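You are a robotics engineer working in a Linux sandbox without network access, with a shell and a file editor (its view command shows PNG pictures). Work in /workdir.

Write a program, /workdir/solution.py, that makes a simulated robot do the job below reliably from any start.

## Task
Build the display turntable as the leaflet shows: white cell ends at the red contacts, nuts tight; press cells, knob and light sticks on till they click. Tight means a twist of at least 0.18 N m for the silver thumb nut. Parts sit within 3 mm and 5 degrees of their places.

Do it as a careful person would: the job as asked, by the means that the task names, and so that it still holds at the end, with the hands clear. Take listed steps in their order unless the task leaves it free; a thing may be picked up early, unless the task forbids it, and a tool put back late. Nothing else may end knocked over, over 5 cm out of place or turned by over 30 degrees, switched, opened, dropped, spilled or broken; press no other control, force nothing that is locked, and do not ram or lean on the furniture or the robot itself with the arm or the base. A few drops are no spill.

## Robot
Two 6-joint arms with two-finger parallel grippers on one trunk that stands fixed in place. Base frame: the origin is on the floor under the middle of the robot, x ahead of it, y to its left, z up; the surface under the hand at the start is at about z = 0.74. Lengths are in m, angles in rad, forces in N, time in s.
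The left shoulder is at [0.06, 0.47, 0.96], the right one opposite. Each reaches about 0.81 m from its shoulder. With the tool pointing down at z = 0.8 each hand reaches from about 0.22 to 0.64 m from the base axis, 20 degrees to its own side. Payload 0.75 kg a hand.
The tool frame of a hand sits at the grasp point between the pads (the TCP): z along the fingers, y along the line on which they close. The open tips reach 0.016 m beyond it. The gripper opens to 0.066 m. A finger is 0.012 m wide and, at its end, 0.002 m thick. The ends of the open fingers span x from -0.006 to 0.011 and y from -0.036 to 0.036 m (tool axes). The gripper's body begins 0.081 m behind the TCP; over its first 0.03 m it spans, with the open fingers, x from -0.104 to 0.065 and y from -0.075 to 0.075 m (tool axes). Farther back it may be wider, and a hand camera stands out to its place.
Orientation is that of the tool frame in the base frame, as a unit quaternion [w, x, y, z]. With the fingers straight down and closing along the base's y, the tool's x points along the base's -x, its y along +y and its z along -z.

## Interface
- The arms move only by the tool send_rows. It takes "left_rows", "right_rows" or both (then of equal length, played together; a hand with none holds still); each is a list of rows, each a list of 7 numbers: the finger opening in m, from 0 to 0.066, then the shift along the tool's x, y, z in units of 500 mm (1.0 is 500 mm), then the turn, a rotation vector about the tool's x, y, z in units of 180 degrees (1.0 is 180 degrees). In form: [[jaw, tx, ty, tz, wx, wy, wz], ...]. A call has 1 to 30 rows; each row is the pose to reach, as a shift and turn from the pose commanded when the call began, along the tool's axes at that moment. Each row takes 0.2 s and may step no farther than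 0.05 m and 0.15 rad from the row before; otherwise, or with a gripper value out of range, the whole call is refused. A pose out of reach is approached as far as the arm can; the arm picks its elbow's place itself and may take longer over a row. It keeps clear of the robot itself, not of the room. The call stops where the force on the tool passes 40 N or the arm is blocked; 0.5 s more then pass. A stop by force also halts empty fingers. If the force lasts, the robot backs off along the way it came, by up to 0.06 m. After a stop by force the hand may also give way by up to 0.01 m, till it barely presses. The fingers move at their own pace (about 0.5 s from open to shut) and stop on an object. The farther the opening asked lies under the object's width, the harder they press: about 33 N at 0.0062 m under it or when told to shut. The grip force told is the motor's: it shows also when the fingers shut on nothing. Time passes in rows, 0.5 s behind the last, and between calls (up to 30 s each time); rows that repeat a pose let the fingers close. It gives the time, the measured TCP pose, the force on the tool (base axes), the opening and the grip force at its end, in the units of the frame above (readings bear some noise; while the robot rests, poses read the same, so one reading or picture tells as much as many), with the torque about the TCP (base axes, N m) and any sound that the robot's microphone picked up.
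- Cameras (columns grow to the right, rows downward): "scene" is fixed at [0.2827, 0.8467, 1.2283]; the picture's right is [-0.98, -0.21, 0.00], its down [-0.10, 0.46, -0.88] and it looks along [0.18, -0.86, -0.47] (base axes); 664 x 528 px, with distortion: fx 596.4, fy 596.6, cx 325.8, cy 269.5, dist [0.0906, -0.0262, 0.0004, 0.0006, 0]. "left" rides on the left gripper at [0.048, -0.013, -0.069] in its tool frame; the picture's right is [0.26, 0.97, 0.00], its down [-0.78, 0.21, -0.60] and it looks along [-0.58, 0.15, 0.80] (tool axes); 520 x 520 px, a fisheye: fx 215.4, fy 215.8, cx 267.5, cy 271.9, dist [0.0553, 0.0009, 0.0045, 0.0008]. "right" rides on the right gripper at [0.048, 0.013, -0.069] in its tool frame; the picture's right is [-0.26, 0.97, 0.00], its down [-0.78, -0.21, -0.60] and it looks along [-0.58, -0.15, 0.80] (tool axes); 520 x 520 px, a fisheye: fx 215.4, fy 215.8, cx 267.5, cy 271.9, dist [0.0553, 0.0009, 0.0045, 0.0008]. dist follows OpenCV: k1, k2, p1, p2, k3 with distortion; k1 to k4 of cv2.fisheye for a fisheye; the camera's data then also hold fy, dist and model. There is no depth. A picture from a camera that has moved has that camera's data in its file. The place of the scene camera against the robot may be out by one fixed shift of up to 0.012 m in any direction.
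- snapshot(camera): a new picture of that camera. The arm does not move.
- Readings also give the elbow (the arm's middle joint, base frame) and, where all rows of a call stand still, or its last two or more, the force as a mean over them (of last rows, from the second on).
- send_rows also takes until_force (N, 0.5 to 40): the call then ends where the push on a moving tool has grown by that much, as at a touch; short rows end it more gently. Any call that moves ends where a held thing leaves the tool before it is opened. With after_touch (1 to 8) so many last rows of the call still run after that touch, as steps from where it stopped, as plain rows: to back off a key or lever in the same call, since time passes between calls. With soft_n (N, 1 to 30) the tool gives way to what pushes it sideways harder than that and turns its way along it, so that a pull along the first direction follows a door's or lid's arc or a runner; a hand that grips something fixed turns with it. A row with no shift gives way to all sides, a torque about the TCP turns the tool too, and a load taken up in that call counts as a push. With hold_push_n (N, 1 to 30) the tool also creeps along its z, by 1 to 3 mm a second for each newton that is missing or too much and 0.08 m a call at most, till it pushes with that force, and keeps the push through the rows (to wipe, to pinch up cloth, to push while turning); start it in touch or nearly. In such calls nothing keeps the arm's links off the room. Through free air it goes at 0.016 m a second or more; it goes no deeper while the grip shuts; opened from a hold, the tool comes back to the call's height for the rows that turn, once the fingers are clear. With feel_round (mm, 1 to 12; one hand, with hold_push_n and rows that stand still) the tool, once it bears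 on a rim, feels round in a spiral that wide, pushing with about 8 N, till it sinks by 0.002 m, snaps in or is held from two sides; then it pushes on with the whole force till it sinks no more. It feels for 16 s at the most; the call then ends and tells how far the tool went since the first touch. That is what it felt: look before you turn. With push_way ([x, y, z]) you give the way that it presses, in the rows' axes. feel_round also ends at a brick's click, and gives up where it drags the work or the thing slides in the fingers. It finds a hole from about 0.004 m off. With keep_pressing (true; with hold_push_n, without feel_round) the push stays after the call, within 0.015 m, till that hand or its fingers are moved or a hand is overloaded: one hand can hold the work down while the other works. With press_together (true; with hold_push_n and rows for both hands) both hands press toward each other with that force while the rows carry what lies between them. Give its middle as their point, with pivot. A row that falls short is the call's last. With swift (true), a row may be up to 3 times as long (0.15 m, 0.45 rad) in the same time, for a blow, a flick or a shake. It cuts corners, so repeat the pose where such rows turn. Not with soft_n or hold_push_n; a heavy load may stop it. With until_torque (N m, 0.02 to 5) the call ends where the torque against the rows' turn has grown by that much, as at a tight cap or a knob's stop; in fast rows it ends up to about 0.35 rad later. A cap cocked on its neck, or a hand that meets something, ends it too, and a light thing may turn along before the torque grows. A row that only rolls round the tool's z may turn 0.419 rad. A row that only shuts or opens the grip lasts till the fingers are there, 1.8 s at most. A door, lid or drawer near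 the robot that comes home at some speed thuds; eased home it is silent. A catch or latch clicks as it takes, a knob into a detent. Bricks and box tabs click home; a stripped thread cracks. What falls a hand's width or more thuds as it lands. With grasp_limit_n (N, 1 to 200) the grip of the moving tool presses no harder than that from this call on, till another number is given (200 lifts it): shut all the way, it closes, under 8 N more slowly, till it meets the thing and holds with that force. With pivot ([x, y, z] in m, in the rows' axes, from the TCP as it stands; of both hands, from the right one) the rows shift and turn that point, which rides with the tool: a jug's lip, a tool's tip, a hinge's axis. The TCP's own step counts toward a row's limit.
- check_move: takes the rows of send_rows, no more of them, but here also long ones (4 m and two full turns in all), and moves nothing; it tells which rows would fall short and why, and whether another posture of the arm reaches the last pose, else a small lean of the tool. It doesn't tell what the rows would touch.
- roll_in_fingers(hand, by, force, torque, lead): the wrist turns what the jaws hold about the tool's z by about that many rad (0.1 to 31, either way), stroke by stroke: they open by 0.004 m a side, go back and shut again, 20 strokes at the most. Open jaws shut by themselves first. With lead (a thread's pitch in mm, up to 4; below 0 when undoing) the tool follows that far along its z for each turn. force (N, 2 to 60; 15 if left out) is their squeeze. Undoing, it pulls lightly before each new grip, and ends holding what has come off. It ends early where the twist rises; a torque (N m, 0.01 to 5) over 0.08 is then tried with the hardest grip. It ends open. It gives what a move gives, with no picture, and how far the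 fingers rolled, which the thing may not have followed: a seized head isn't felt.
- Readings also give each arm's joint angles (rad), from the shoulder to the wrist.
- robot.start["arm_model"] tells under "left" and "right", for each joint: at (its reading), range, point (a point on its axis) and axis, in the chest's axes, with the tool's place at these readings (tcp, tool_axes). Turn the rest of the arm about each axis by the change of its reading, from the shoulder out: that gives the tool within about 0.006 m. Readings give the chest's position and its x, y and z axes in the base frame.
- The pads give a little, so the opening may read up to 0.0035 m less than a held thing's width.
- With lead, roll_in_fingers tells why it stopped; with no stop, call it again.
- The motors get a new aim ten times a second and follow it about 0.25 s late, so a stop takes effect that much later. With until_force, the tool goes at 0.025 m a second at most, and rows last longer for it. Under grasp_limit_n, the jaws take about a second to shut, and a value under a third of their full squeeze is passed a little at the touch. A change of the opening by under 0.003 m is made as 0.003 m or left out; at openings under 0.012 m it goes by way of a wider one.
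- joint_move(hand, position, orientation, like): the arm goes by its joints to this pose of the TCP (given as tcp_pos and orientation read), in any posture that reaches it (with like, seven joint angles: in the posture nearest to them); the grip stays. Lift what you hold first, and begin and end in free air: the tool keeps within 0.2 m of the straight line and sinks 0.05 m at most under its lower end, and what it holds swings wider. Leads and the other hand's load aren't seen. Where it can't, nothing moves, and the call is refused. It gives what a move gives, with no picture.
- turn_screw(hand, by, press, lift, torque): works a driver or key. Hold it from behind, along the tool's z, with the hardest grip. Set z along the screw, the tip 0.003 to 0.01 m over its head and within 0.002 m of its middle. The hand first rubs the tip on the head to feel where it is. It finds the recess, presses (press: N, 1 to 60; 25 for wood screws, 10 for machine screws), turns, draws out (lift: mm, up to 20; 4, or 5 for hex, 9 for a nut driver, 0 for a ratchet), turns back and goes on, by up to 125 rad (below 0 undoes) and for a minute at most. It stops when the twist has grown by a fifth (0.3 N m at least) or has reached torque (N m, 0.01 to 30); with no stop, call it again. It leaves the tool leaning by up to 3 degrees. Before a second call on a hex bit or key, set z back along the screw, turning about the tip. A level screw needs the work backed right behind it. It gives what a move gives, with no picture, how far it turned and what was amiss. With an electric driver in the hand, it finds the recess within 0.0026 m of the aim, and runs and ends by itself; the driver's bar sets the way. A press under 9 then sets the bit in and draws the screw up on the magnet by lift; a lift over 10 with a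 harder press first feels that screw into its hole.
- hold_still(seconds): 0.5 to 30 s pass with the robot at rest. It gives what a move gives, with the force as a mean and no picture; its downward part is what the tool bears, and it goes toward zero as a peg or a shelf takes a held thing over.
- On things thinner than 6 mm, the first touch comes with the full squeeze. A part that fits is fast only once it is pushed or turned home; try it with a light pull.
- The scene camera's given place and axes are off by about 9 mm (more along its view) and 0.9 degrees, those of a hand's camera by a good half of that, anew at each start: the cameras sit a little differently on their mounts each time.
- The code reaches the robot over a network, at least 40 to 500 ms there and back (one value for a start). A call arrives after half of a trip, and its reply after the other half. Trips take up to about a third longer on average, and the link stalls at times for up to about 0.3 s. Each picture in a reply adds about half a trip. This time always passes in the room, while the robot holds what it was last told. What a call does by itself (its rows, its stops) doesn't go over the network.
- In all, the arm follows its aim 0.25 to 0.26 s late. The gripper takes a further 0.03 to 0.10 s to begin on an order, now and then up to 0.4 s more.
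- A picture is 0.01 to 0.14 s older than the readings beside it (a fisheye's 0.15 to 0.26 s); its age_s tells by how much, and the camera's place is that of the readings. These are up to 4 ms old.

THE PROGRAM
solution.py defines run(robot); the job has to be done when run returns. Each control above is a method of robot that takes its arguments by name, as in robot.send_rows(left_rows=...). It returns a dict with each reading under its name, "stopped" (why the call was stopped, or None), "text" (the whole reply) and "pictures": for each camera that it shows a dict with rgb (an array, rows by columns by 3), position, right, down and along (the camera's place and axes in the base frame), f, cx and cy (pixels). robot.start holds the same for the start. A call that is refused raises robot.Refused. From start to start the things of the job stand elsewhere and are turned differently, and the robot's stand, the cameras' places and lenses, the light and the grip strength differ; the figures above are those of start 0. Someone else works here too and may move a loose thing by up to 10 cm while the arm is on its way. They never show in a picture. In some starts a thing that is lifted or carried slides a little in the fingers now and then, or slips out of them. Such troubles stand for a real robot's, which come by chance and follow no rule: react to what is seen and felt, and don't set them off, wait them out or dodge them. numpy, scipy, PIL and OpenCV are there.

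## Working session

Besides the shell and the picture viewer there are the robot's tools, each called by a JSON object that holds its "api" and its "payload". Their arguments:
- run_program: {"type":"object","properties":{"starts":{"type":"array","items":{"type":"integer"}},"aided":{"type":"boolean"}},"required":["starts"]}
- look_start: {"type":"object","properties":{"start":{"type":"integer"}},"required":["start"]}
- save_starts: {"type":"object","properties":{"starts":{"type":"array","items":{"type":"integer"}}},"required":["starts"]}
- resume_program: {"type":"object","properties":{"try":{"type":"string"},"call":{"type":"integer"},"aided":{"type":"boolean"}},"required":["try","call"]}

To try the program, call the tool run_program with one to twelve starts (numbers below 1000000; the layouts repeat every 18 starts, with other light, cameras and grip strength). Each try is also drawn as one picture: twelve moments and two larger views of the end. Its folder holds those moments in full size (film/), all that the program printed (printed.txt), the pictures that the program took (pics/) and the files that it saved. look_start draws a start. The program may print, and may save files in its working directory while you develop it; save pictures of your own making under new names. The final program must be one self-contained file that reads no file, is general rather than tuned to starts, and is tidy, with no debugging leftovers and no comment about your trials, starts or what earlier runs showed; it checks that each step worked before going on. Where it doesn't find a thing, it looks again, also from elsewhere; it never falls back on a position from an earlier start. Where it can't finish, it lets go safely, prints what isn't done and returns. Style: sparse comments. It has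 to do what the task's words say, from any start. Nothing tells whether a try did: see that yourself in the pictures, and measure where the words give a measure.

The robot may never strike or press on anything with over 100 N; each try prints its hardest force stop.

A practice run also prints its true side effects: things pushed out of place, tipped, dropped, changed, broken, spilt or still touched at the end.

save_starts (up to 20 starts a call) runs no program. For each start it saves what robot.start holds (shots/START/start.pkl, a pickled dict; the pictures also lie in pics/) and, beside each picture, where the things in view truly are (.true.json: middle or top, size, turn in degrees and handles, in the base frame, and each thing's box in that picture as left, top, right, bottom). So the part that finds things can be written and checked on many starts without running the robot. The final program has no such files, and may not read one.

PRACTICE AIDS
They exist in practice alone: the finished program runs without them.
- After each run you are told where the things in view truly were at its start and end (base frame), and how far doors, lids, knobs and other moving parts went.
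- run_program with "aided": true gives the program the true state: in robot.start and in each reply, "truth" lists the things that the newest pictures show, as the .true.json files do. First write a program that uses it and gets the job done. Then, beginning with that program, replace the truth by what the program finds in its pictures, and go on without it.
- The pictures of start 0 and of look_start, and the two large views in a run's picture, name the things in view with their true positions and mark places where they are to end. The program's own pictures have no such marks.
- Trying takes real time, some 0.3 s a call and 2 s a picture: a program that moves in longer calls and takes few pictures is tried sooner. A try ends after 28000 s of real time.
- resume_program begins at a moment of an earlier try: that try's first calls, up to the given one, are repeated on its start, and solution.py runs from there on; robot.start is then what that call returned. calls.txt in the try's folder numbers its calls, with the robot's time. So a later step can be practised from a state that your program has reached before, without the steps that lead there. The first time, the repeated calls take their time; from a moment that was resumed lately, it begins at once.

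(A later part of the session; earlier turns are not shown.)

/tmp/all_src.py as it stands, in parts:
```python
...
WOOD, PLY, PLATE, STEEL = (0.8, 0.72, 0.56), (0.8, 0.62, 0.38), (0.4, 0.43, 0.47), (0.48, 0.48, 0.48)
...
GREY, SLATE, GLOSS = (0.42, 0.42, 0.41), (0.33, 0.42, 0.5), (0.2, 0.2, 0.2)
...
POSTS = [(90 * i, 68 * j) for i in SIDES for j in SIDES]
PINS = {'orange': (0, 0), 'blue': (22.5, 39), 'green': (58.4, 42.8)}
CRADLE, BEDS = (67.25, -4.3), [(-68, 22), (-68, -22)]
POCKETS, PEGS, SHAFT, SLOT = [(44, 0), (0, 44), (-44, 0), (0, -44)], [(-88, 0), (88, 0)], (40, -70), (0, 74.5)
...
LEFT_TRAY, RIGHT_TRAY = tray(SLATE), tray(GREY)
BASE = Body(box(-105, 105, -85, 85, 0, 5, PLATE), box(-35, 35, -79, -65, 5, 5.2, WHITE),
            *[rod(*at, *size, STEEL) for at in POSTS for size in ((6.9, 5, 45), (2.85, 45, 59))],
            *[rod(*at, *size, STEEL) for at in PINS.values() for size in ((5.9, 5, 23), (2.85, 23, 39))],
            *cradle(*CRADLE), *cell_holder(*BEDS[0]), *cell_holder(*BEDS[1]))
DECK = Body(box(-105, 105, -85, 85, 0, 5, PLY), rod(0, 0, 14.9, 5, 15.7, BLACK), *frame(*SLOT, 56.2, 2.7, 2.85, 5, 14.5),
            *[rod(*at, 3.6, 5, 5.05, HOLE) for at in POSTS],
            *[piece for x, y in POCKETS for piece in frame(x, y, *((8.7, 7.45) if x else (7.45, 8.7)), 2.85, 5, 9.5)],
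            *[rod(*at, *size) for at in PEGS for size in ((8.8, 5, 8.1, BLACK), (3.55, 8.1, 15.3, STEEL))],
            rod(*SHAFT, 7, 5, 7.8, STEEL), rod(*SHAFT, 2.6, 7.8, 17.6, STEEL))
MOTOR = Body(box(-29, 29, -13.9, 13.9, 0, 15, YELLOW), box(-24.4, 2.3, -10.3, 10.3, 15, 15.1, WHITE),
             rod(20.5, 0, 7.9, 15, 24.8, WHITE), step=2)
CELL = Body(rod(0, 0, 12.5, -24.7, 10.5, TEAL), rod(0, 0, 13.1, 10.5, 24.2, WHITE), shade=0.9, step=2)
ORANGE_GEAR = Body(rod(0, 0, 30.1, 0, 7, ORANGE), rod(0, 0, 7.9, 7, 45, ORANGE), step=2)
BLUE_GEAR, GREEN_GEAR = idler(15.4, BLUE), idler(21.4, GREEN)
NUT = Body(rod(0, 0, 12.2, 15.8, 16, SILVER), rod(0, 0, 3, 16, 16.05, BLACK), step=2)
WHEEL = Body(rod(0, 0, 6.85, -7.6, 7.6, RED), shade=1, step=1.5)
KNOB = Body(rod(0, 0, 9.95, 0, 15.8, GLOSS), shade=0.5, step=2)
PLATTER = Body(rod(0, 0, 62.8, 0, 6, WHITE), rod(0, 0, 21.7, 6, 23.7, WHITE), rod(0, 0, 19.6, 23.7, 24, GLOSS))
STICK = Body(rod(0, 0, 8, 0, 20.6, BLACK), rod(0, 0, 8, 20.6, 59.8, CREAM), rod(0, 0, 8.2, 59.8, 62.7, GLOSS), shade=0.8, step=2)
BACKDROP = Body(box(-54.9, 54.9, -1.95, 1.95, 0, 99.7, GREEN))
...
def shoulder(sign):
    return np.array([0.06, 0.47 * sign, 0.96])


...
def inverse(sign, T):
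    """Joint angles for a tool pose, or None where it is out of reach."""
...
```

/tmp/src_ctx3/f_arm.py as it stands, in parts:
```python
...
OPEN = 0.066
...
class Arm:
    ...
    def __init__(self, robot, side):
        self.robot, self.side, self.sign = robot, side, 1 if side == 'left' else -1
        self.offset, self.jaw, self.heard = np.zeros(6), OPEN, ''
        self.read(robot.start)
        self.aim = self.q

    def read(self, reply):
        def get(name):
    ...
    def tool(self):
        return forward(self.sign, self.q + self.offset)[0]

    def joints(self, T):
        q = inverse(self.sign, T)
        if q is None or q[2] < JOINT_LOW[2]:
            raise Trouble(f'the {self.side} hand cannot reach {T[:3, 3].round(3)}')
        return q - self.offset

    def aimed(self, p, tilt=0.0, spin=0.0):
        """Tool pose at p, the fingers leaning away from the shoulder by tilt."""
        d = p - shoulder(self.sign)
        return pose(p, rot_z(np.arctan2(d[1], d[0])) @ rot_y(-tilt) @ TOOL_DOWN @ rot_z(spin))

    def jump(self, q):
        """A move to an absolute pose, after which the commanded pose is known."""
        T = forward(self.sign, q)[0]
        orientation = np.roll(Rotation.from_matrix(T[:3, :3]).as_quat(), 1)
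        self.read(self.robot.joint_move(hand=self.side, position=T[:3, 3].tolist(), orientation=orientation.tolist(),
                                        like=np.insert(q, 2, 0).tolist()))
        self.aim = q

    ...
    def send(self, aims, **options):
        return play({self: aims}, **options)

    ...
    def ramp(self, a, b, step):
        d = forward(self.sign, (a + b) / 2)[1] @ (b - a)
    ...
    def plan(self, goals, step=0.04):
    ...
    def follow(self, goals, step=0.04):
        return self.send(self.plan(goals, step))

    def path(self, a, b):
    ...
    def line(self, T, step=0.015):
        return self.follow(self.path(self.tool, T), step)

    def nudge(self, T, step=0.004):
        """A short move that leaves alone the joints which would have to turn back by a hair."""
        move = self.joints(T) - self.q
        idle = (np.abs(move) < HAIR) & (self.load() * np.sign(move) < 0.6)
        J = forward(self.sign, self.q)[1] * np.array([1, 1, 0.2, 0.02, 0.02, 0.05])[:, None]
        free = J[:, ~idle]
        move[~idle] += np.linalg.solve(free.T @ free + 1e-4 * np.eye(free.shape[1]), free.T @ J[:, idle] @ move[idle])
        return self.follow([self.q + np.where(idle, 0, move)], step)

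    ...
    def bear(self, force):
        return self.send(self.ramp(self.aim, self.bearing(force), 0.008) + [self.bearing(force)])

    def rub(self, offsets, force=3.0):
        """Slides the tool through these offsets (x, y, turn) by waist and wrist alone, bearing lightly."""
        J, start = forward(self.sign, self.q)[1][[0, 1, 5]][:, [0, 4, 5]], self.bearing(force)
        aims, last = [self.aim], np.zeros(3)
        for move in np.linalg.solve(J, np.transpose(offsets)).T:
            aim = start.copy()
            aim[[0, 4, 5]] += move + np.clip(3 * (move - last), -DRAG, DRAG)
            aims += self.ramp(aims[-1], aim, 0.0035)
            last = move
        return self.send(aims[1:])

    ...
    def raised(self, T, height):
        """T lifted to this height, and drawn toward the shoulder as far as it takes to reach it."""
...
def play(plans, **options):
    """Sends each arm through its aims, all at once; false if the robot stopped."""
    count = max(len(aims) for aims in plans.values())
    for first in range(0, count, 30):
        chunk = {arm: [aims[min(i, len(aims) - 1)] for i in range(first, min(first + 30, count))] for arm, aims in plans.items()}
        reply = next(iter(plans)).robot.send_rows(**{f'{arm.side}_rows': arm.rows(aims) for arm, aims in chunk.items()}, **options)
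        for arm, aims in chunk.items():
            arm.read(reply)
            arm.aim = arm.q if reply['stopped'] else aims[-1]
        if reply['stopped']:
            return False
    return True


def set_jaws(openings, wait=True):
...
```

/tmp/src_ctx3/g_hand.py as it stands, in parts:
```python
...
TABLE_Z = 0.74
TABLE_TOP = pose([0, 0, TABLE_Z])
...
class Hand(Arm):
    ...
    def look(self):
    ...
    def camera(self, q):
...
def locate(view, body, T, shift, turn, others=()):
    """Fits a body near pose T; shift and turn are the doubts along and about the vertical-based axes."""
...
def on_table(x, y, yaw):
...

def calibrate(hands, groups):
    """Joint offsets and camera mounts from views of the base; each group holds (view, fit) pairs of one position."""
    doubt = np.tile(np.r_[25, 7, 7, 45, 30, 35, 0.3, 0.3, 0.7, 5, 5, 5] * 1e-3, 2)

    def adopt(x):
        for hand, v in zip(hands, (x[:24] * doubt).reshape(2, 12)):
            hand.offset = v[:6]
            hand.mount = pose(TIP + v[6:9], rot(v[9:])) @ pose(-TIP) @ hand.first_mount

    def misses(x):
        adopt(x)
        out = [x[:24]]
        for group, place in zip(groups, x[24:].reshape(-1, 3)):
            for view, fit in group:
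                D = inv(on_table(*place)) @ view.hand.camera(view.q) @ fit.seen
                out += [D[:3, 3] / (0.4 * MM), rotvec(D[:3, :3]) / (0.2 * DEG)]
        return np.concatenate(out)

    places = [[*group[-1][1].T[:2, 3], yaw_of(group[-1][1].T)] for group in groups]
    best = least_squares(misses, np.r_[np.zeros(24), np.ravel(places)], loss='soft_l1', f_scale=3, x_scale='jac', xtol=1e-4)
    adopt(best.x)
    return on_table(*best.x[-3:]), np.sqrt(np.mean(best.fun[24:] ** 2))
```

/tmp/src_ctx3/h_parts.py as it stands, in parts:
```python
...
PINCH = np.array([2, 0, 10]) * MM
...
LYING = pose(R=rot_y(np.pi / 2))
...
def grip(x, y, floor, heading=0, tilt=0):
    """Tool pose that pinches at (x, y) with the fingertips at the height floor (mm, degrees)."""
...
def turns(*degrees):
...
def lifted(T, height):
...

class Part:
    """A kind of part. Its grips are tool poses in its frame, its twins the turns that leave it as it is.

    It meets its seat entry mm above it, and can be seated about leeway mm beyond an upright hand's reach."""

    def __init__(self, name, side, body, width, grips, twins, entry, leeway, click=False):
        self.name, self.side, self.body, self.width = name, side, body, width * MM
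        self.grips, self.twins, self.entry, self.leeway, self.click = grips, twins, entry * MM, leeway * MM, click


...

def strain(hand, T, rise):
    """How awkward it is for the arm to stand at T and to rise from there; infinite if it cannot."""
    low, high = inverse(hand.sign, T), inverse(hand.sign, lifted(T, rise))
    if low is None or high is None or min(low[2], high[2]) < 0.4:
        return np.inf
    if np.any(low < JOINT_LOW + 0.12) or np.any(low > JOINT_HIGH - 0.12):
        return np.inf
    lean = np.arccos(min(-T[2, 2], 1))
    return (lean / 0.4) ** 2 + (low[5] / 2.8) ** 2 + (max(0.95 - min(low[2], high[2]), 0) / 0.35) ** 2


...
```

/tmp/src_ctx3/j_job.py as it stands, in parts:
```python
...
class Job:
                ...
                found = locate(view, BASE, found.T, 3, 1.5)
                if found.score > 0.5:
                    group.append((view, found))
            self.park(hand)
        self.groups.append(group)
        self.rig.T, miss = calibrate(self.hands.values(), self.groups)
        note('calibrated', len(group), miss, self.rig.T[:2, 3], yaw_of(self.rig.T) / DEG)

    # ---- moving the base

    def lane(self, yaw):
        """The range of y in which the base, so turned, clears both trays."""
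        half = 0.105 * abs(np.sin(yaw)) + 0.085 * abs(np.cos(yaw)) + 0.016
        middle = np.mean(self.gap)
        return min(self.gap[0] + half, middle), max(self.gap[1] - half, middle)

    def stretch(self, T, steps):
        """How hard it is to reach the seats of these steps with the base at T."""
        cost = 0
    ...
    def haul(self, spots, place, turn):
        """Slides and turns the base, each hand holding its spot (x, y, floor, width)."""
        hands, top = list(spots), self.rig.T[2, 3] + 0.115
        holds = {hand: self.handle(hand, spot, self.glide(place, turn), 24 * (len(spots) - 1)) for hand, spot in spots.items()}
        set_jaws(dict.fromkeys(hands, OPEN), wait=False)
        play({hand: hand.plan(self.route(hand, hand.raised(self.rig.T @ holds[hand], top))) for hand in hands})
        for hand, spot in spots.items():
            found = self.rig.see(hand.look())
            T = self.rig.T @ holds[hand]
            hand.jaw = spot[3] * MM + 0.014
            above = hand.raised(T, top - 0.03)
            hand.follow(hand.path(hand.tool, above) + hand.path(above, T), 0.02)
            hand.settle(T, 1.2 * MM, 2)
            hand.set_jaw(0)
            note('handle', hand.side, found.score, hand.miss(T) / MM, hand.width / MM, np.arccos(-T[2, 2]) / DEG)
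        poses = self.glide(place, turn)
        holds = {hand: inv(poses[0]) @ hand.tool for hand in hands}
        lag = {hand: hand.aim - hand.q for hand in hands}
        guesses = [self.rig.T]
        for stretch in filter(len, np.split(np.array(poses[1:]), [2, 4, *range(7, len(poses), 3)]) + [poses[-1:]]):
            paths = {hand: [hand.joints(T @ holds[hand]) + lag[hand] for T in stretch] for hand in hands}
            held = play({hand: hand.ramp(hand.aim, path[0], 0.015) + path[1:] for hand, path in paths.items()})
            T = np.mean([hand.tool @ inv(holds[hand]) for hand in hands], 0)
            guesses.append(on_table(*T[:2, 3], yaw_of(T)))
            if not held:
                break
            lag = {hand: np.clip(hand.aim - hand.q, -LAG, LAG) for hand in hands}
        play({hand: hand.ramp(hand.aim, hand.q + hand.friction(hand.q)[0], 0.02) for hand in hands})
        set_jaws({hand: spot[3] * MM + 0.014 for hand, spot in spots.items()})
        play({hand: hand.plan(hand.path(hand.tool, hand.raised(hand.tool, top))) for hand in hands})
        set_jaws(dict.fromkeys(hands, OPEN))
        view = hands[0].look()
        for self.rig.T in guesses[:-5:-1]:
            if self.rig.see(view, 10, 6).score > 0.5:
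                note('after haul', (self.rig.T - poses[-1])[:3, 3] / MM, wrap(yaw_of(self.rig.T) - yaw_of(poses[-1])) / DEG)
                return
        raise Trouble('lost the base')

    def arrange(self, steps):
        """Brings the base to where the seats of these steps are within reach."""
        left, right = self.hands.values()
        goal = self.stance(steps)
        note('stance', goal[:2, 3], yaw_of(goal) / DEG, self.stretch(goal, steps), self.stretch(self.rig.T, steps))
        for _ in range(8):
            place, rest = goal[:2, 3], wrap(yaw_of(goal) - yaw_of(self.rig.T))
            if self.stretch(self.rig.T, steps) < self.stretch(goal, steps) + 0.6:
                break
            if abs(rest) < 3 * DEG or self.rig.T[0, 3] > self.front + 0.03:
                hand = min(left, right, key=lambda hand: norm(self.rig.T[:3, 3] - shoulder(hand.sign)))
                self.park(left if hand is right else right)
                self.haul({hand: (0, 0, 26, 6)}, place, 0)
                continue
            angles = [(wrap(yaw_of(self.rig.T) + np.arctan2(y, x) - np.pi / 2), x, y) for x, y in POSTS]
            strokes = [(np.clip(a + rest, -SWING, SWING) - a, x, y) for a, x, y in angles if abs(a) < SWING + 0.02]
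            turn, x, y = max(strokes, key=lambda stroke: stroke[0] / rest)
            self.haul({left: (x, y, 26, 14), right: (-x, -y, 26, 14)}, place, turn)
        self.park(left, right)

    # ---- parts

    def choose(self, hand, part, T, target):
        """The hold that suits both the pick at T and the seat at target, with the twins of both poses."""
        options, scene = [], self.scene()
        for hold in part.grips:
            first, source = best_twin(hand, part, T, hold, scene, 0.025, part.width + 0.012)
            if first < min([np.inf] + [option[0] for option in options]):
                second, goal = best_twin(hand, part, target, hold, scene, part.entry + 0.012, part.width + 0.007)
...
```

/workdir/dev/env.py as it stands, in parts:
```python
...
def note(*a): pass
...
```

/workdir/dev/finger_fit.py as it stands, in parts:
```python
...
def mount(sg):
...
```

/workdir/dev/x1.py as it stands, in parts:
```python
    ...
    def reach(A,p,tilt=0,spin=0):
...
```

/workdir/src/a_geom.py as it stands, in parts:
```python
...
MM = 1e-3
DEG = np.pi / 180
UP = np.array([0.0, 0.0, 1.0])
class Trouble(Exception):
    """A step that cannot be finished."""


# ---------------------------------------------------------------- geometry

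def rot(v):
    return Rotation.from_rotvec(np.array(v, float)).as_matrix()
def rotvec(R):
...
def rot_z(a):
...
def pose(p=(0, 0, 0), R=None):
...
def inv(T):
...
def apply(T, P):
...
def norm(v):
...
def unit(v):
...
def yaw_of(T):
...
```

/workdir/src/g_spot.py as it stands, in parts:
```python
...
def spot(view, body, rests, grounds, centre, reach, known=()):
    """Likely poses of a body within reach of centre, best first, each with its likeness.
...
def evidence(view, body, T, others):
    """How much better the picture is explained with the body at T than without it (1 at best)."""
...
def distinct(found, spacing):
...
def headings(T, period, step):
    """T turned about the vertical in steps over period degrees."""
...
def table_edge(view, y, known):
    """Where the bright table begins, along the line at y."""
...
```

View /workdir/dev/leaf1.png

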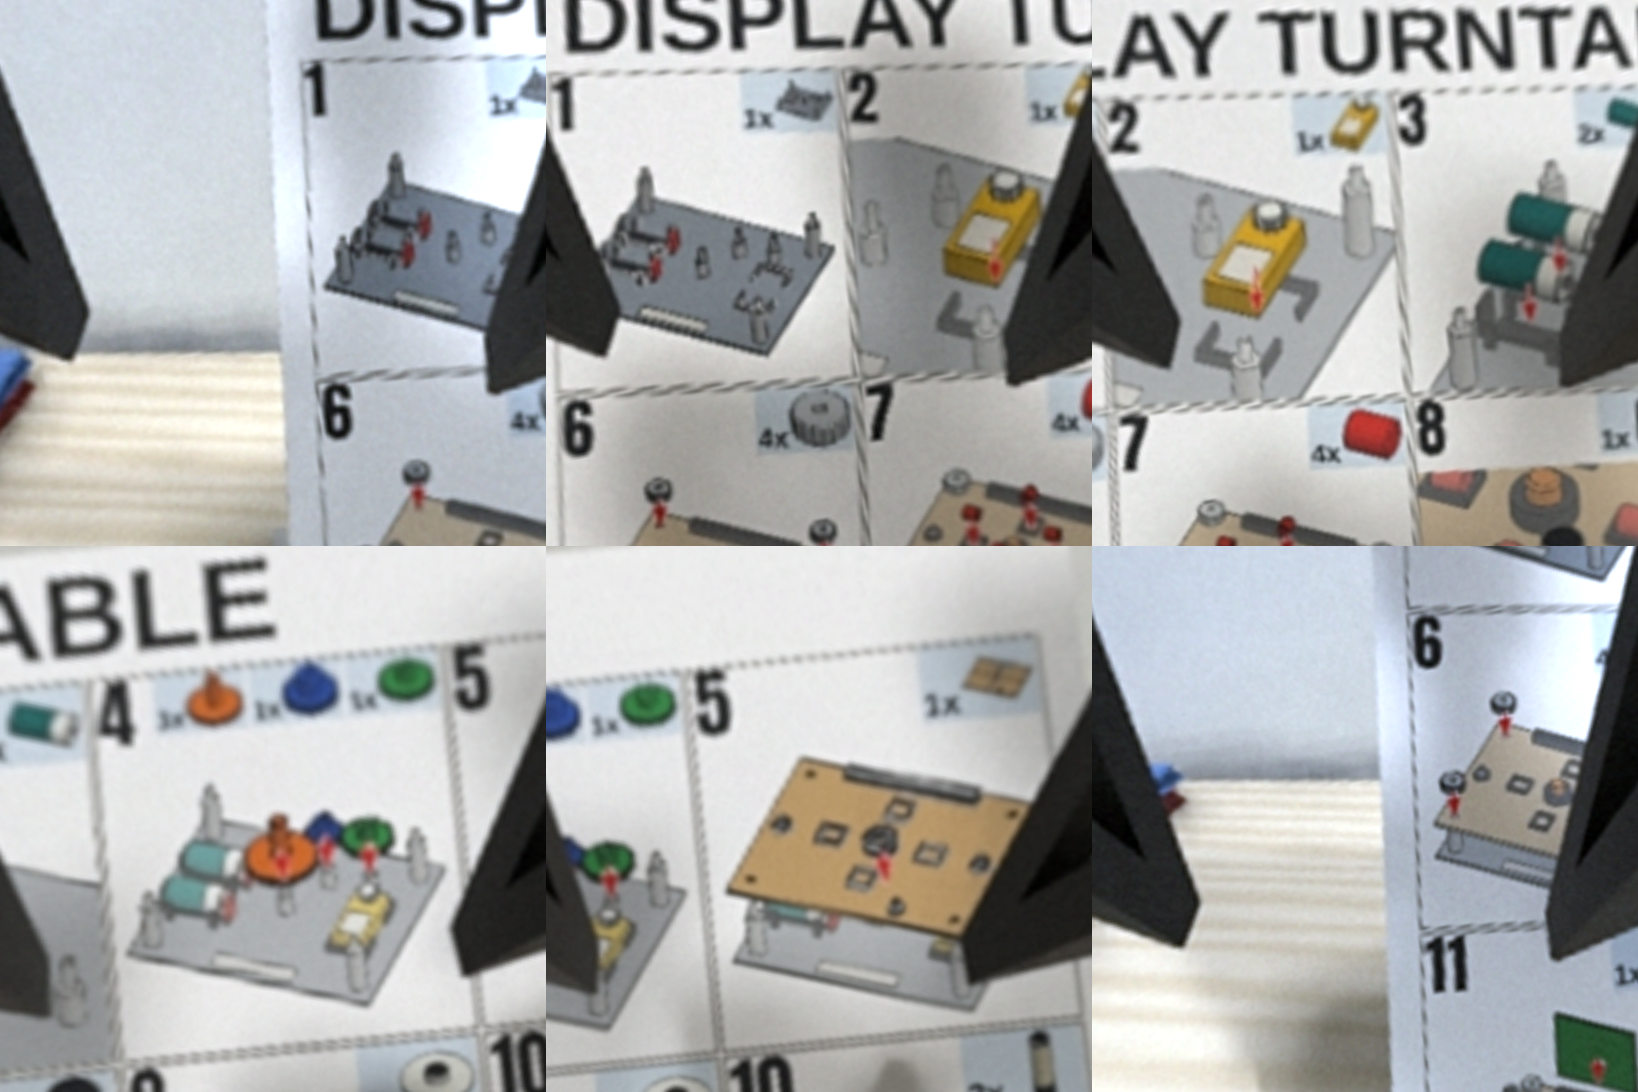

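View /workdir/dev/leaf2.png

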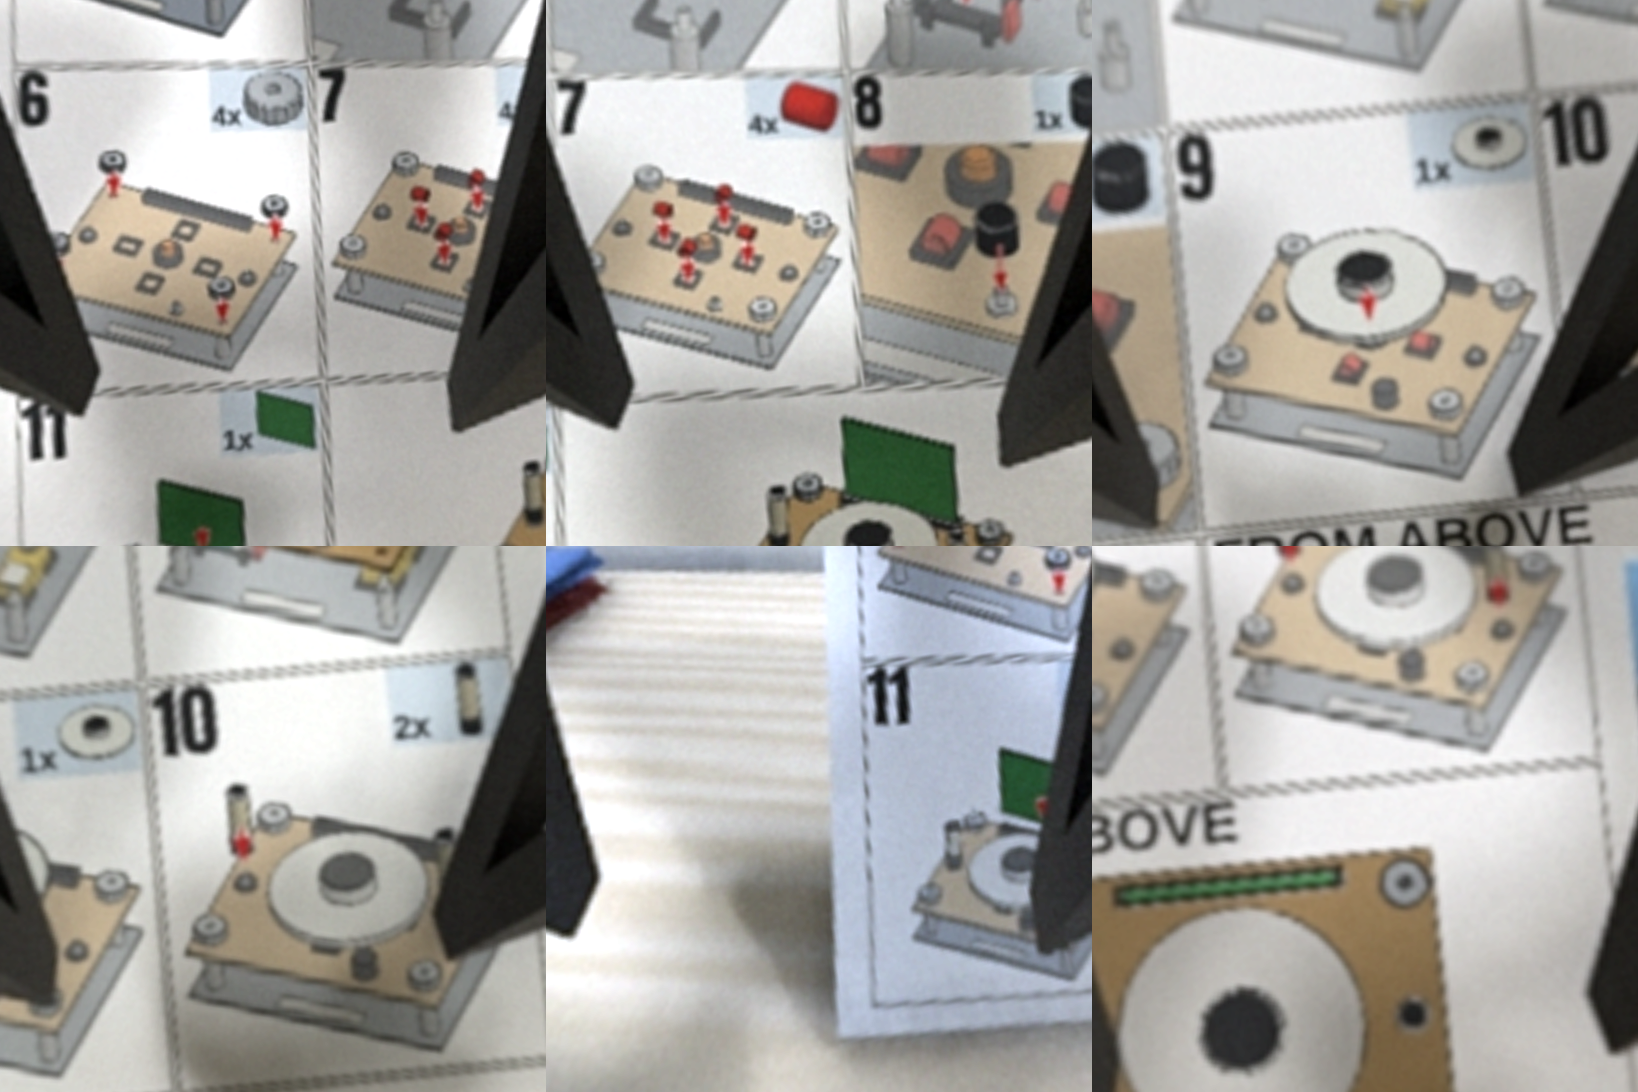

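```bash
cd /workdir && cp -r src /tmp/src_ctx5 && python3 - <<'E'
import re
p='src/h_parts.py'; s=open(p).read()
a=s.index('class Part:'); b=s.index('def strain(')
s=s[:a]+'''def resting(height, period=1, step=1, lay=np.eye(4)):
    """The poses in which a thing may lie this high (mm) over the table."""
    return headings(lifted(TABLE_TOP, height * MM) @ lay, period, step)


class Part:
    """A kind of part. Its grips are tool poses in its frame, its twins the turns that leave it as it is.

    It meets its seat entry mm above it, and can be seated about leeway mm beyond an upright hand's reach."""

    def __init__(self, name, side, body, rests, width=0, grips=(), twins=(), entry=0, leeway=0, click=False):
        self.name, self.side, self.body, self.rests, self.width = name, side, body, rests, width * MM
        self.grips, self.twins, self.entry, self.leeway, self.click = grips, twins, entry * MM, leeway * MM, click


ROUND, ROLLS, TILTS = turns(*range(0, 360, 15)), turns(0, -8, 8, -16, 16), range(0, 40, 4)
BOTH_WAYS = [(heading, tilt) for heading in (0, 180) for tilt in (0, 6, 12, 18, 24, -6, -12)]


def upright(floor):
    return [grip(0, 0, floor, 0, tilt) for tilt in TILTS]


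def lying(floor):
    return [inv(LYING) @ grip(0, 0, floor, 90 + way, tilt) for way, tilt in BOTH_WAYS]


# Large things come first, as each is looked for in what the earlier ones leave of a picture.
PARTS = {
    'deck': Part('deck', 'left', DECK, resting(15, 360, 10), 30,
                 [grip(0, 0, 6.5, h, t) for h in range(0, 360, 15) for t in (0, 6, 12)], turns(0), 25, 40),
    'backdrop': Part('backdrop', 'left', BACKDROP, resting(4, 180, 15), 4,
                     [grip(x, 0, 85, *way) for x in (0, -25, 25) for way in BOTH_WAYS], turns(0, 180), 9.5, 50),
    'left tray': Part('left tray', 'left', LEFT_TRAY, resting(0, 180, 6)),
    'nut': Part('thumb nut', 'left', NUT, resting(4), 25, [at @ pose([PINCH[0], 0, 0]) for at in upright(5)], ROUND, 10, 12),
    'wheel': Part('wheel', 'left', WHEEL, resting(11, 180, 30, LYING), 16, lying(-1), ROLLS, 4.5, 60),
    'stick': Part('light stick', 'left', STICK, resting(4), 16, upright(40), ROUND, 7.2, 60, True),
    'platter': Part('platter', 'right', PLATTER, resting(14), 43, upright(8.5), ROUND, 6.5, 100),
    'orange': Part('orange gear', 'right', ORANGE_GEAR, resting(4), 16, upright(24), ROUND, 18, 100),
    'right tray': Part('right tray', 'right', RIGHT_TRAY, resting(0, 180, 6)),
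    'motor': Part('motor', 'right', MOTOR, resting(4, 360, 20), 28, [grip(-2, 0, 3.5, *way) for way in BOTH_WAYS], turns(0), 7.5, 40),
    'blue': Part('blue gear', 'right', BLUE_GEAR, resting(4), 16, upright(9), ROUND, 18, 100),
    'green': Part('green gear', 'right', GREEN_GEAR, resting(4), 16, upright(9), ROUND, 18, 100),
    'cell': Part('cell', 'right', CELL, resting(17, 360, 20, LYING), 49, lying(4.5), ROLLS, 17.6, 40, True),
    'knob': Part('knob', 'right', KNOB, resting(4), 20, upright(3), ROUND, 9.8, 60, True),
}


'''+s[b:]
open(p,'w').write(s)

p='src/f_arm.py'; s=open(p).read()
s=s.replace('''    """Sends each arm through its aims, all at once; false if the robot stopped."""''','''    """Sends each arm through its aims, all at once."""''')
s=s.replace('''        if reply['stopped']:
            return False
    return True
''','''        if reply['stopped']:
            raise Stopped(reply['stopped'])
''')
s=s.replace("        return play({self: aims}, **options)","        play({self: aims}, **options)")
for n in ('self.send(self.plan','self.follow(self.path','self.follow([self.q','self.send(self.ramp(self.aim, self.bearing','self.send(aims[1:])'):
    s=s.replace('return '+n,n)
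open(p,'w').write(s)

p='src/a_geom.py'; s=open(p).read()
s=s.replace('''    """A step that cannot be finished."""
''','''    """A step that cannot be finished."""


class Stopped(Trouble):
    """A move that the robot broke off."""
''')
open(p,'w').write(s)

p='src/g_hand.py'; s=open(p).read()
s=s.replace('each group holds (view, fit) pairs of one position','each is a hand, its joint angles and the pose seen').replace('def calibrate(hands, groups):','def calibrate(hands, sights):')
a=s.index('        out = [x[:24]]'); b=s.index('    best = least')
s=s[:a]+'''        out = [x[:24]]
        for hand, q, seen in sights:
            D = inv(on_table(*x[24:])) @ hand.camera(q) @ seen
            out += [D[:3, 3] / (0.4 * MM), rotvec(D[:3, :3]) / (0.2 * DEG)]
        return np.concatenate(out)

    T = sights[0][0].camera(sights[0][1]) @ sights[0][2]
'''+s[b:].replace('np.ravel(places)','T[:2, 3], yaw_of(T)').replace('best.x[-3:]','best.x[24:]')
open(p,'w').write(s)
E
cat > src/i_rig.py <<'E'


# ---------------------------------------------------------------- the turntable

DECK_SEAT = pose([0, 0, 45 * MM])


def seat(x, y, z, yaw=0.0, lay=np.eye(4)):
    return pose(np.array([x, y, z]) * MM, rot_z(yaw)) @ lay


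STEPS = [('motor', seat(*CRADLE, 5, np.pi / 2)), *[('cell', seat(*at, 22, 0, LYING)) for at in BEDS],
         *[(gear, seat(*at, 23)) for gear, at in PINS.items()], ('deck', DECK_SEAT),
         *[('nut', seat(*at, 50)) for at in POSTS],
         *[('wheel', seat(x, y, 57, np.arctan2(y, x), LYING)) for x, y in POCKETS],
         ('knob', seat(*SHAFT, 52.8)), ('platter', seat(0, 0, 64)), *[('stick', seat(*at, 53.1)) for at in PEGS],
         ('backdrop', seat(*SLOT, 50))]


class Rig:
    """The base and what has been built on it."""

    def __init__(self):
        self.T, self.built = None, []

    def count(self, kind):
        return sum(name == kind for name, _ in self.built)

    def scene(self):
        return [] if self.T is None else [(BASE, self.T)] + [(PARTS[name].body, self.T @ at) for name, at in self.built]

    def face(self):
        return (DECK, DECK_SEAT) if self.count('deck') else (BASE, np.eye(4))

    def fit(self, view, T, shift, turn, others=()):
        body, at = self.face()
        rest = [(other, T @ inv(self.T) @ place) for other, place in self.scene() if other is not body]
        found = locate(view, body, T @ at, shift, turn, [*rest, *others])
        found.T = found.T @ inv(at)
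        return found

    def see(self, view, shift=3.0, turn=1.5, others=()):
        """Refits the pose from a view; tells whether that worked."""
        found = self.fit(view, self.T, [shift, shift, 2], [0.6, 0.6, turn], others)
        if found.score > 0.45:
            self.T = found.T
        return found.score > 0.45

    def search(self, view, centre, reach):
        """The best fit anywhere within reach of centre, or None."""
        body, at = self.face()
        guesses = spot(view, body, headings(TABLE_TOP @ at, 360, 10), [WOOD], centre, reach)[:2]
        fits = [self.fit(view, T @ inv(at) @ twin, 8, [3, 3, 5]) for _, T in guesses for twin in turns(0, 180)]
        return max((found for found in fits if found.score > 0.45), key=lambda found: found.score, default=None)
E
cat > src/j_bench.py <<'E'


# ---------------------------------------------------------------- the bench

MIDDLE = np.array([0.46, 0.03, TABLE_Z])
CALIBRATION_VIEWS = [(-0.1, 0, 0.17, 0, 0), (-0.02, 0, 0.13, 0.55, 0), (-0.06, 0.04, 0.15, 0.1, 1.6),
                     (-0.06, -0.04, 0.15, 0.3, -1.6), (-0.2, 0, 0.17, 0.7, 0), (-0.08, 0, 0.12, 0, 0.3)]
GLANCES = np.array([(0, 0, 0), (0.09, 0, 0), (-0.05, 0.07, 0), (-0.05, -0.07, 0)])


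def reaching(hand, p, tilt=0.0, spin=0.0):
    """Tool pose at p that leans no more than it must."""
    for lean in np.arange(tilt, 1.1, 0.02):
        T = hand.aimed(p, lean, spin)
        q = inverse(hand.sign, T)
        if q is not None and q[2] > 0.6:
            return T
    return hand.raised(T, 0)


def watching(hand, point, distance, tilt=0.25, spin=0.0):
    """Tool pose from which the camera has the point in the clear part of its picture."""
    for lean in np.arange(tilt, 1.2, 0.04):
        T = hand.aimed(point, lean, spin)
        T[:3, 3] -= T[:3, :3] @ (hand.mount[:3, 3] + distance * np.array([-0.12, 0, 1]))
        q = inverse(hand.sign, T)
        if q is not None and q[2] > 0.55:
            break
    return hand.raised(T, 0)


def on_floor(p):
    return np.array([p[0], p[1], TABLE_Z])


class Bench:
    """What stands where on the table, and the way of the hands over it."""

    def __init__(self, robot):
        self.robot, self.hands = robot, {side: Hand(robot, side) for side in ('left', 'right')}
        self.rig, self.loose, self.held, self.out = Rig(), [], None, set()
        self.front, self.gap = None, None

    def scene(self):
        return self.rig.scene() + [(PARTS[name].body, T) for name, T in self.loose]

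    def places(self, kind):
        return [T for name, T in self.loose if name == kind]

    def route(self, hand, T):
        """The way to T, just high enough to pass over everything."""
        load = np.array([[0, 0, 0.018]])
        if self.held and self.held[0] is hand:
            load = np.vstack([load, apply(inv(self.held[2]), self.held[1].body.corners())])
        load = np.vstack([load @ at[:3, :3].T for at in (hand.tool, T)])
        line, top = np.linspace(hand.tool[:2, 3], T[:2, 3], 20), TABLE_Z + (0.035 if self.gap else 0.105)
        for body, at in self.scene():
            corners = apply(at, body.corners())
            middle = corners[:, :2].mean(0)
            if norm(line - middle).min() < norm(corners[:, :2] - middle).max() + norm(load[:, :2]).max() + 0.04:
                top = max(top, corners[:, 2].max())
        return hand.route(T, top + 0.018 - load[:, 2].min())

    def park(self, *hands):
        hands = [hand for hand in hands if hand.side in self.out]
        if hands:
            play({hand: hand.plan(self.route(hand, hand.home)) for hand in hands})
        self.out -= {hand.side for hand in hands}

    def travel(self, hand, T):
        self.park(*(other for other in self.hands.values() if other is not hand))
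        self.out.add(hand.side)
        hand.follow(self.route(hand, T))

    def watch(self, hand, point, distance, tilt=0.25, spin=0.0):
        self.travel(hand, watching(hand, point, distance, tilt, spin))
        return hand.look()

    def find_base(self, hand, centre):
        for aside in GLANCES:
            found = self.rig.search(self.watch(hand, on_floor(centre) + aside, 0.34), centre + aside, 0.17)
            if found:
                self.rig.T = found.T
                return
        raise Trouble('the base is nowhere to be seen')

    def calibrate(self):
        """Learns the true posture of both arms from views of the base."""
        for _ in range(3):
            self.find_base(self.hands['right'], MIDDLE)
            sights = []
            for hand in self.hands['right'], self.hands['left']:
                out = unit((self.rig.T[:3, 3] - shoulder(hand.sign)) * [1, 1, 0])
                for k, (along, across, height, tilt, spin) in enumerate(CALIBRATION_VIEWS):
                    p = on_floor(self.rig.T[:3, 3]) + along * out + across * np.cross(UP, out) + height * UP
                    self.travel(hand, reaching(hand, p, tilt, spin))
                    view = hand.look()
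                    found = self.rig.fit(view, self.rig.T, 9, 2.5)
                    if found.score < 0.6:
                        found = self.rig.search(view, self.rig.T[:3, 3], 0.08) or found
                    found = self.rig.fit(view, found.T, 3, 1.5)
                    if found.score > 0.5:
                        sights.append((hand, view.q, found.seen))
                        self.rig.T, miss = calibrate(self.hands.values(), sights)
            note('calibrated', len(sights), miss, self.rig.T[:2, 3], yaw_of(self.rig.T) / DEG)
            if len(sights) > 9 and miss < 3:
                return
        raise Trouble('the cameras cannot be calibrated')

    def missing(self, kind):
        return max(sum(name == kind for name, _ in STEPS), 1) - self.rig.count(kind) - len(self.places(kind))

    def detect(self, views, kind, centre, reach):
        """Adds what the views show of a kind of part near centre, as far as any is missing."""
        part, wanted, scene = PARTS[kind], self.missing(kind), self.scene()
        known = [item for item in scene if item[0] not in (LEFT_TRAY, RIGHT_TRAY)]
        grounds = [WOOD, SLATE if part.side == 'left' else GREY][:2 if part.grips else 1]
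        rise, lean = (3, 3) if kind in ('deck', 'platter') else (1.5, 0.3)
        found = []
        for view in views if wanted > 0 else ():
            for _, T in spot(view, part.body, part.rests, grounds, centre, reach, known)[:wanted + (6 if kind == 'stick' else 2)]:
                fit = locate(view, part.body, T, [3, 3, rise], [lean, lean, 6 if len(part.rests) > 1 else 0.1], scene)
                if fit.score > 0.45:
                    found.append((fit.score + 0.5 * evidence(view, part.body, fit.T, scene), fit.T))
        note('detect', kind, [(round(s, 2), (T[:2, 3] / MM).round()) for s, T in distinct(found, 0.02)[:wanted + 1]])
        self.loose += [(kind, T) for _, T in distinct(found, 0.02)[:wanted]]

    def survey(self, hand):
        """Finds a hand's tray and the parts on it."""
        kinds, tray = [kind for kind, part in PARTS.items() if part.side == hand.side], f'{hand.side} tray'
        for aside in GLANCES:
            centre = np.array([0.44, 0.02 + 0.29 * hand.sign, TABLE_Z]) + aside
            views = [self.watch(hand, centre, 0.38)]
            for kind in kinds[:kinds.index(tray) + 1]:
                self.detect(views, kind, centre + [0.04, 0, 0], 0.18 if kind == tray else 0.27)
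            if self.places(tray):
                break
        else:
            raise Trouble(f'the {tray} is nowhere to be seen')
        centre = self.places(tray)[0][:3, 3]
        views.append(self.watch(hand, centre + [0.07, 0, 0], 0.3))
        for kind in kinds:
            self.detect(views, kind, centre, 0.24)

    def measure_lane(self, hand):
        """Finds the room between the trays and how near the table's edge the base may stand."""
        right, left = (apply(self.places(kind)[0], PARTS[kind].body.corners()) for kind in ('right tray', 'left tray'))
        self.gap = right[:, 1].max(), left[:, 1].min()
        for x in (0.29, 0.33, 0.25):
            edge = table_edge(self.watch(hand, on_floor((x, np.mean(self.gap))), 0.3, 0.1), np.mean(self.gap), self.scene())
            if edge is not None:
                break
        else:
            edge = max(left[:, 0].min(), right[:, 0].min()) - 0.03
        self.front = max(edge + 0.095, 0.365)
        note('lane', self.gap, edge, left[:, 0].min(), right[:, 0].min())

    def explore(self):
        for hand in self.hands.values():
            hand.jump(hand.joints(lifted(hand.home, 0.03)))
        self.calibrate()
        for hand in self.hands.values():
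            self.survey(hand)
        self.measure_lane(self.hands['right'])

    def search(self, kind, near):
        """Looks for a part around near, then on its tray and around the base, each time from another side."""
        hand = self.hands[PARTS[kind].side]
        centres = [near, self.places(f'{hand.side} tray')[0][:3, 3], self.rig.T[:3, 3]]
        for aside, spin in zip(GLANCES, (0, 0, 0.9, -0.9)):
            for centre in centres:
                self.detect([self.watch(hand, on_floor(centre) + aside, 0.28, 0.25, spin)], kind, centre + aside, 0.19)
                if self.places(kind):
                    return
        raise Trouble(f'the {PARTS[kind].name} is nowhere to be seen')
E
python3 - <<'E'
s=open('/workdir/src/j_job.py').read()
a=s.index('    # ---- moving the base'); b=s.index('    # ---- parts')
haul=s[a:b].replace('    # ---- moving the base\n\n','')
haul=haul.replace("        set_jaws(dict.fromkeys(hands, OPEN), wait=False)\n","        self.park(*(hand for hand in self.hands.values() if hand not in hands))\n        self.out |= {hand.side for hand in hands}\n")
haul=haul.replace('''            found = self.rig.see(hand.look())
''','''            if not self.rig.see(hand.look()):
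                raise Trouble('the base has moved')
''').replace("hand.side, found.score, ","hand.side, ")
haul=haul.replace('''            held = play({hand: hand.ramp(hand.aim, path[0], 0.015) + path[1:] for hand, path in paths.items()})
''','''            play({hand: hand.ramp(hand.aim, path[0], 0.015) + path[1:] for hand, path in paths.items()})
''').replace('''            if not held:
                break
''','').replace("self.rig.see(view, 10, 6).score > 0.5","self.rig.see(view, 10, 6)")
haul=haul.replace("                self.park(left if hand is right else right)\n","").replace("        self.park(left, right)\n","")
open('/workdir/src/k_haul.py','w').write('''

# ---------------------------------------------------------------- moving the base

SWING = 58 * DEG
LAG = np.array([0.1, 0.08, 0.06, 0.01, 0.03, 0.01])


class Porter(Bench):
    """Slides and turns the base, as the arms reach only part of it where it stands."""

'''+haul.rstrip()+'\n')
open('/tmp/parts_old.py','w').write(s[b:])
import os; os.remove('/workdir/src/j_job.py')
p='/workdir/src/f_arm.py'; s=open(p).read()
s=s.replace('''        self.aim = self.q

    def read''','''        self.aim, self.home = self.q, self.aimed(np.array([0.3, 0.4 * self.sign, 0.95]))

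    def read''')
open(p,'w').write(s)
E
cat src/k_haul.py | sed -n 45,110p
```

```text
        heading = (np.arctan2(out[1], out[0]) - yaw_of(poses[middle])) / DEG
        holds = [grip(*spot[:3], heading + aside, tilt) for tilt in range(least, 46, 4) for aside in range(-45, 46, 15)]
        costs = [max(strain(hand, T @ hold, 0.025) for T in poses[::4] + poses[-1:]) - 1.5 * (pull @ (poses[middle] @ hold)[:3, 1]) ** 2
                 for hold in holds]
        if min(costs) == np.inf:
            raise Trouble('the base is out of reach')
        return holds[np.argmin(costs)]

    def haul(self, spots, place, turn):
        """Slides and turns the base, each hand holding its spot (x, y, floor, width)."""
        hands, top = list(spots), self.rig.T[2, 3] + 0.115
        holds = {hand: self.handle(hand, spot, self.glide(place, turn), 24 * (len(spots) - 1)) for hand, spot in spots.items()}
        self.park(*(hand for hand in self.hands.values() if hand not in hands))
        self.out |= {hand.side for hand in hands}
        play({hand: hand.plan(self.route(hand, hand.raised(self.rig.T @ holds[hand], top))) for hand in hands})
        for hand, spot in spots.items():
            if not self.rig.see(hand.look()):
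                raise Trouble('the base has moved')
            T = self.rig.T @ holds[hand]
            hand.jaw = spot[3] * MM + 0.014
            above = hand.raised(T, top - 0.03)
            hand.follow(hand.path(hand.tool, above) + hand.path(above, T), 0.02)
            hand.settle(T, 1.2 * MM, 2)
            hand.set_jaw(0)
            note('handle', hand.side, hand.miss(T) / MM, hand.width / MM, np.arccos(-T[2, 2]) / DEG)
        poses = self.glide(place, turn)
        holds = {hand: inv(poses[0]) @ hand.tool for hand in hands}
        lag = {hand: hand.aim - hand.q for hand in hands}
        guesses = [self.rig.T]
        for stretch in filter(len, np.split(np.array(poses[1:]), [2, 4, *range(7, len(poses), 3)]) + [poses[-1:]]):
            paths = {hand: [hand.joints(T @ holds[hand]) + lag[hand] for T in stretch] for hand in hands}
            play({hand: hand.ramp(hand.aim, path[0], 0.015) + path[1:] for hand, path in paths.items()})
            T = np.mean([hand.tool @ inv(holds[hand]) for hand in hands], 0)
            guesses.append(on_table(*T[:2, 3], yaw_of(T)))
            lag = {hand: np.clip(hand.aim - hand.q, -LAG, LAG) for hand in hands}
        play({hand: hand.ramp(hand.aim, hand.q + hand.friction(hand.q)[0], 0.02) for hand in hands})
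        set_jaws({hand: spot[3] * MM + 0.014 for hand, spot in spots.items()})
        play({hand: hand.plan(hand.path(hand.tool, hand.raised(hand.tool, top))) for hand in hands})
        set_jaws(dict.fromkeys(hands, OPEN))
        view = hands[0].look()
        for self.rig.T in guesses[:-5:-1]:
            if self.rig.see(view, 10, 6):
                note('after haul', (self.rig.T - poses[-1])[:3, 3] / MM, wrap(yaw_of(self.rig.T) - yaw_of(poses[-1])) / DEG)
                return
        raise Trouble('lost the base')

    def arrange(self, steps):
        """Brings the base to where the seats of these steps are within reach."""
        left, right = self.hands.values()
        goal = self.stance(steps)
        note('stance', goal[:2, 3], yaw_of(goal) / DEG, self.stretch(goal, steps), self.stretch(self.rig.T, steps))
        for _ in range(8):
            place, rest = goal[:2, 3], wrap(yaw_of(goal) - yaw_of(self.rig.T))
            if self.stretch(self.rig.T, steps) < self.stretch(goal, steps) + 0.6:
                break
            if abs(rest) < 3 * DEG or self.rig.T[0, 3] > self.front + 0.03:
                hand = min(left, right, key=lambda hand: norm(self.rig.T[:3, 3] - shoulder(hand.sign)))
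                self.haul({hand: (0, 0, 26, 6)}, place, 0)
                continue
            angles = [(wrap(yaw_of(self.rig.T) + np.arctan2(y, x) - np.pi / 2), x, y) for x, y in POSTS]
            strokes = [(np.clip(a + rest, -SWING, SWING) - a, x, y) for a, x, y in angles if abs(a) < SWING + 0.02]
            turn, x, y = max(strokes, key=lambda stroke: stroke[0] / rest)
            self.haul({left: (x, y, 26, 14), right: (-x, -y, 26, 14)}, place, turn)
```

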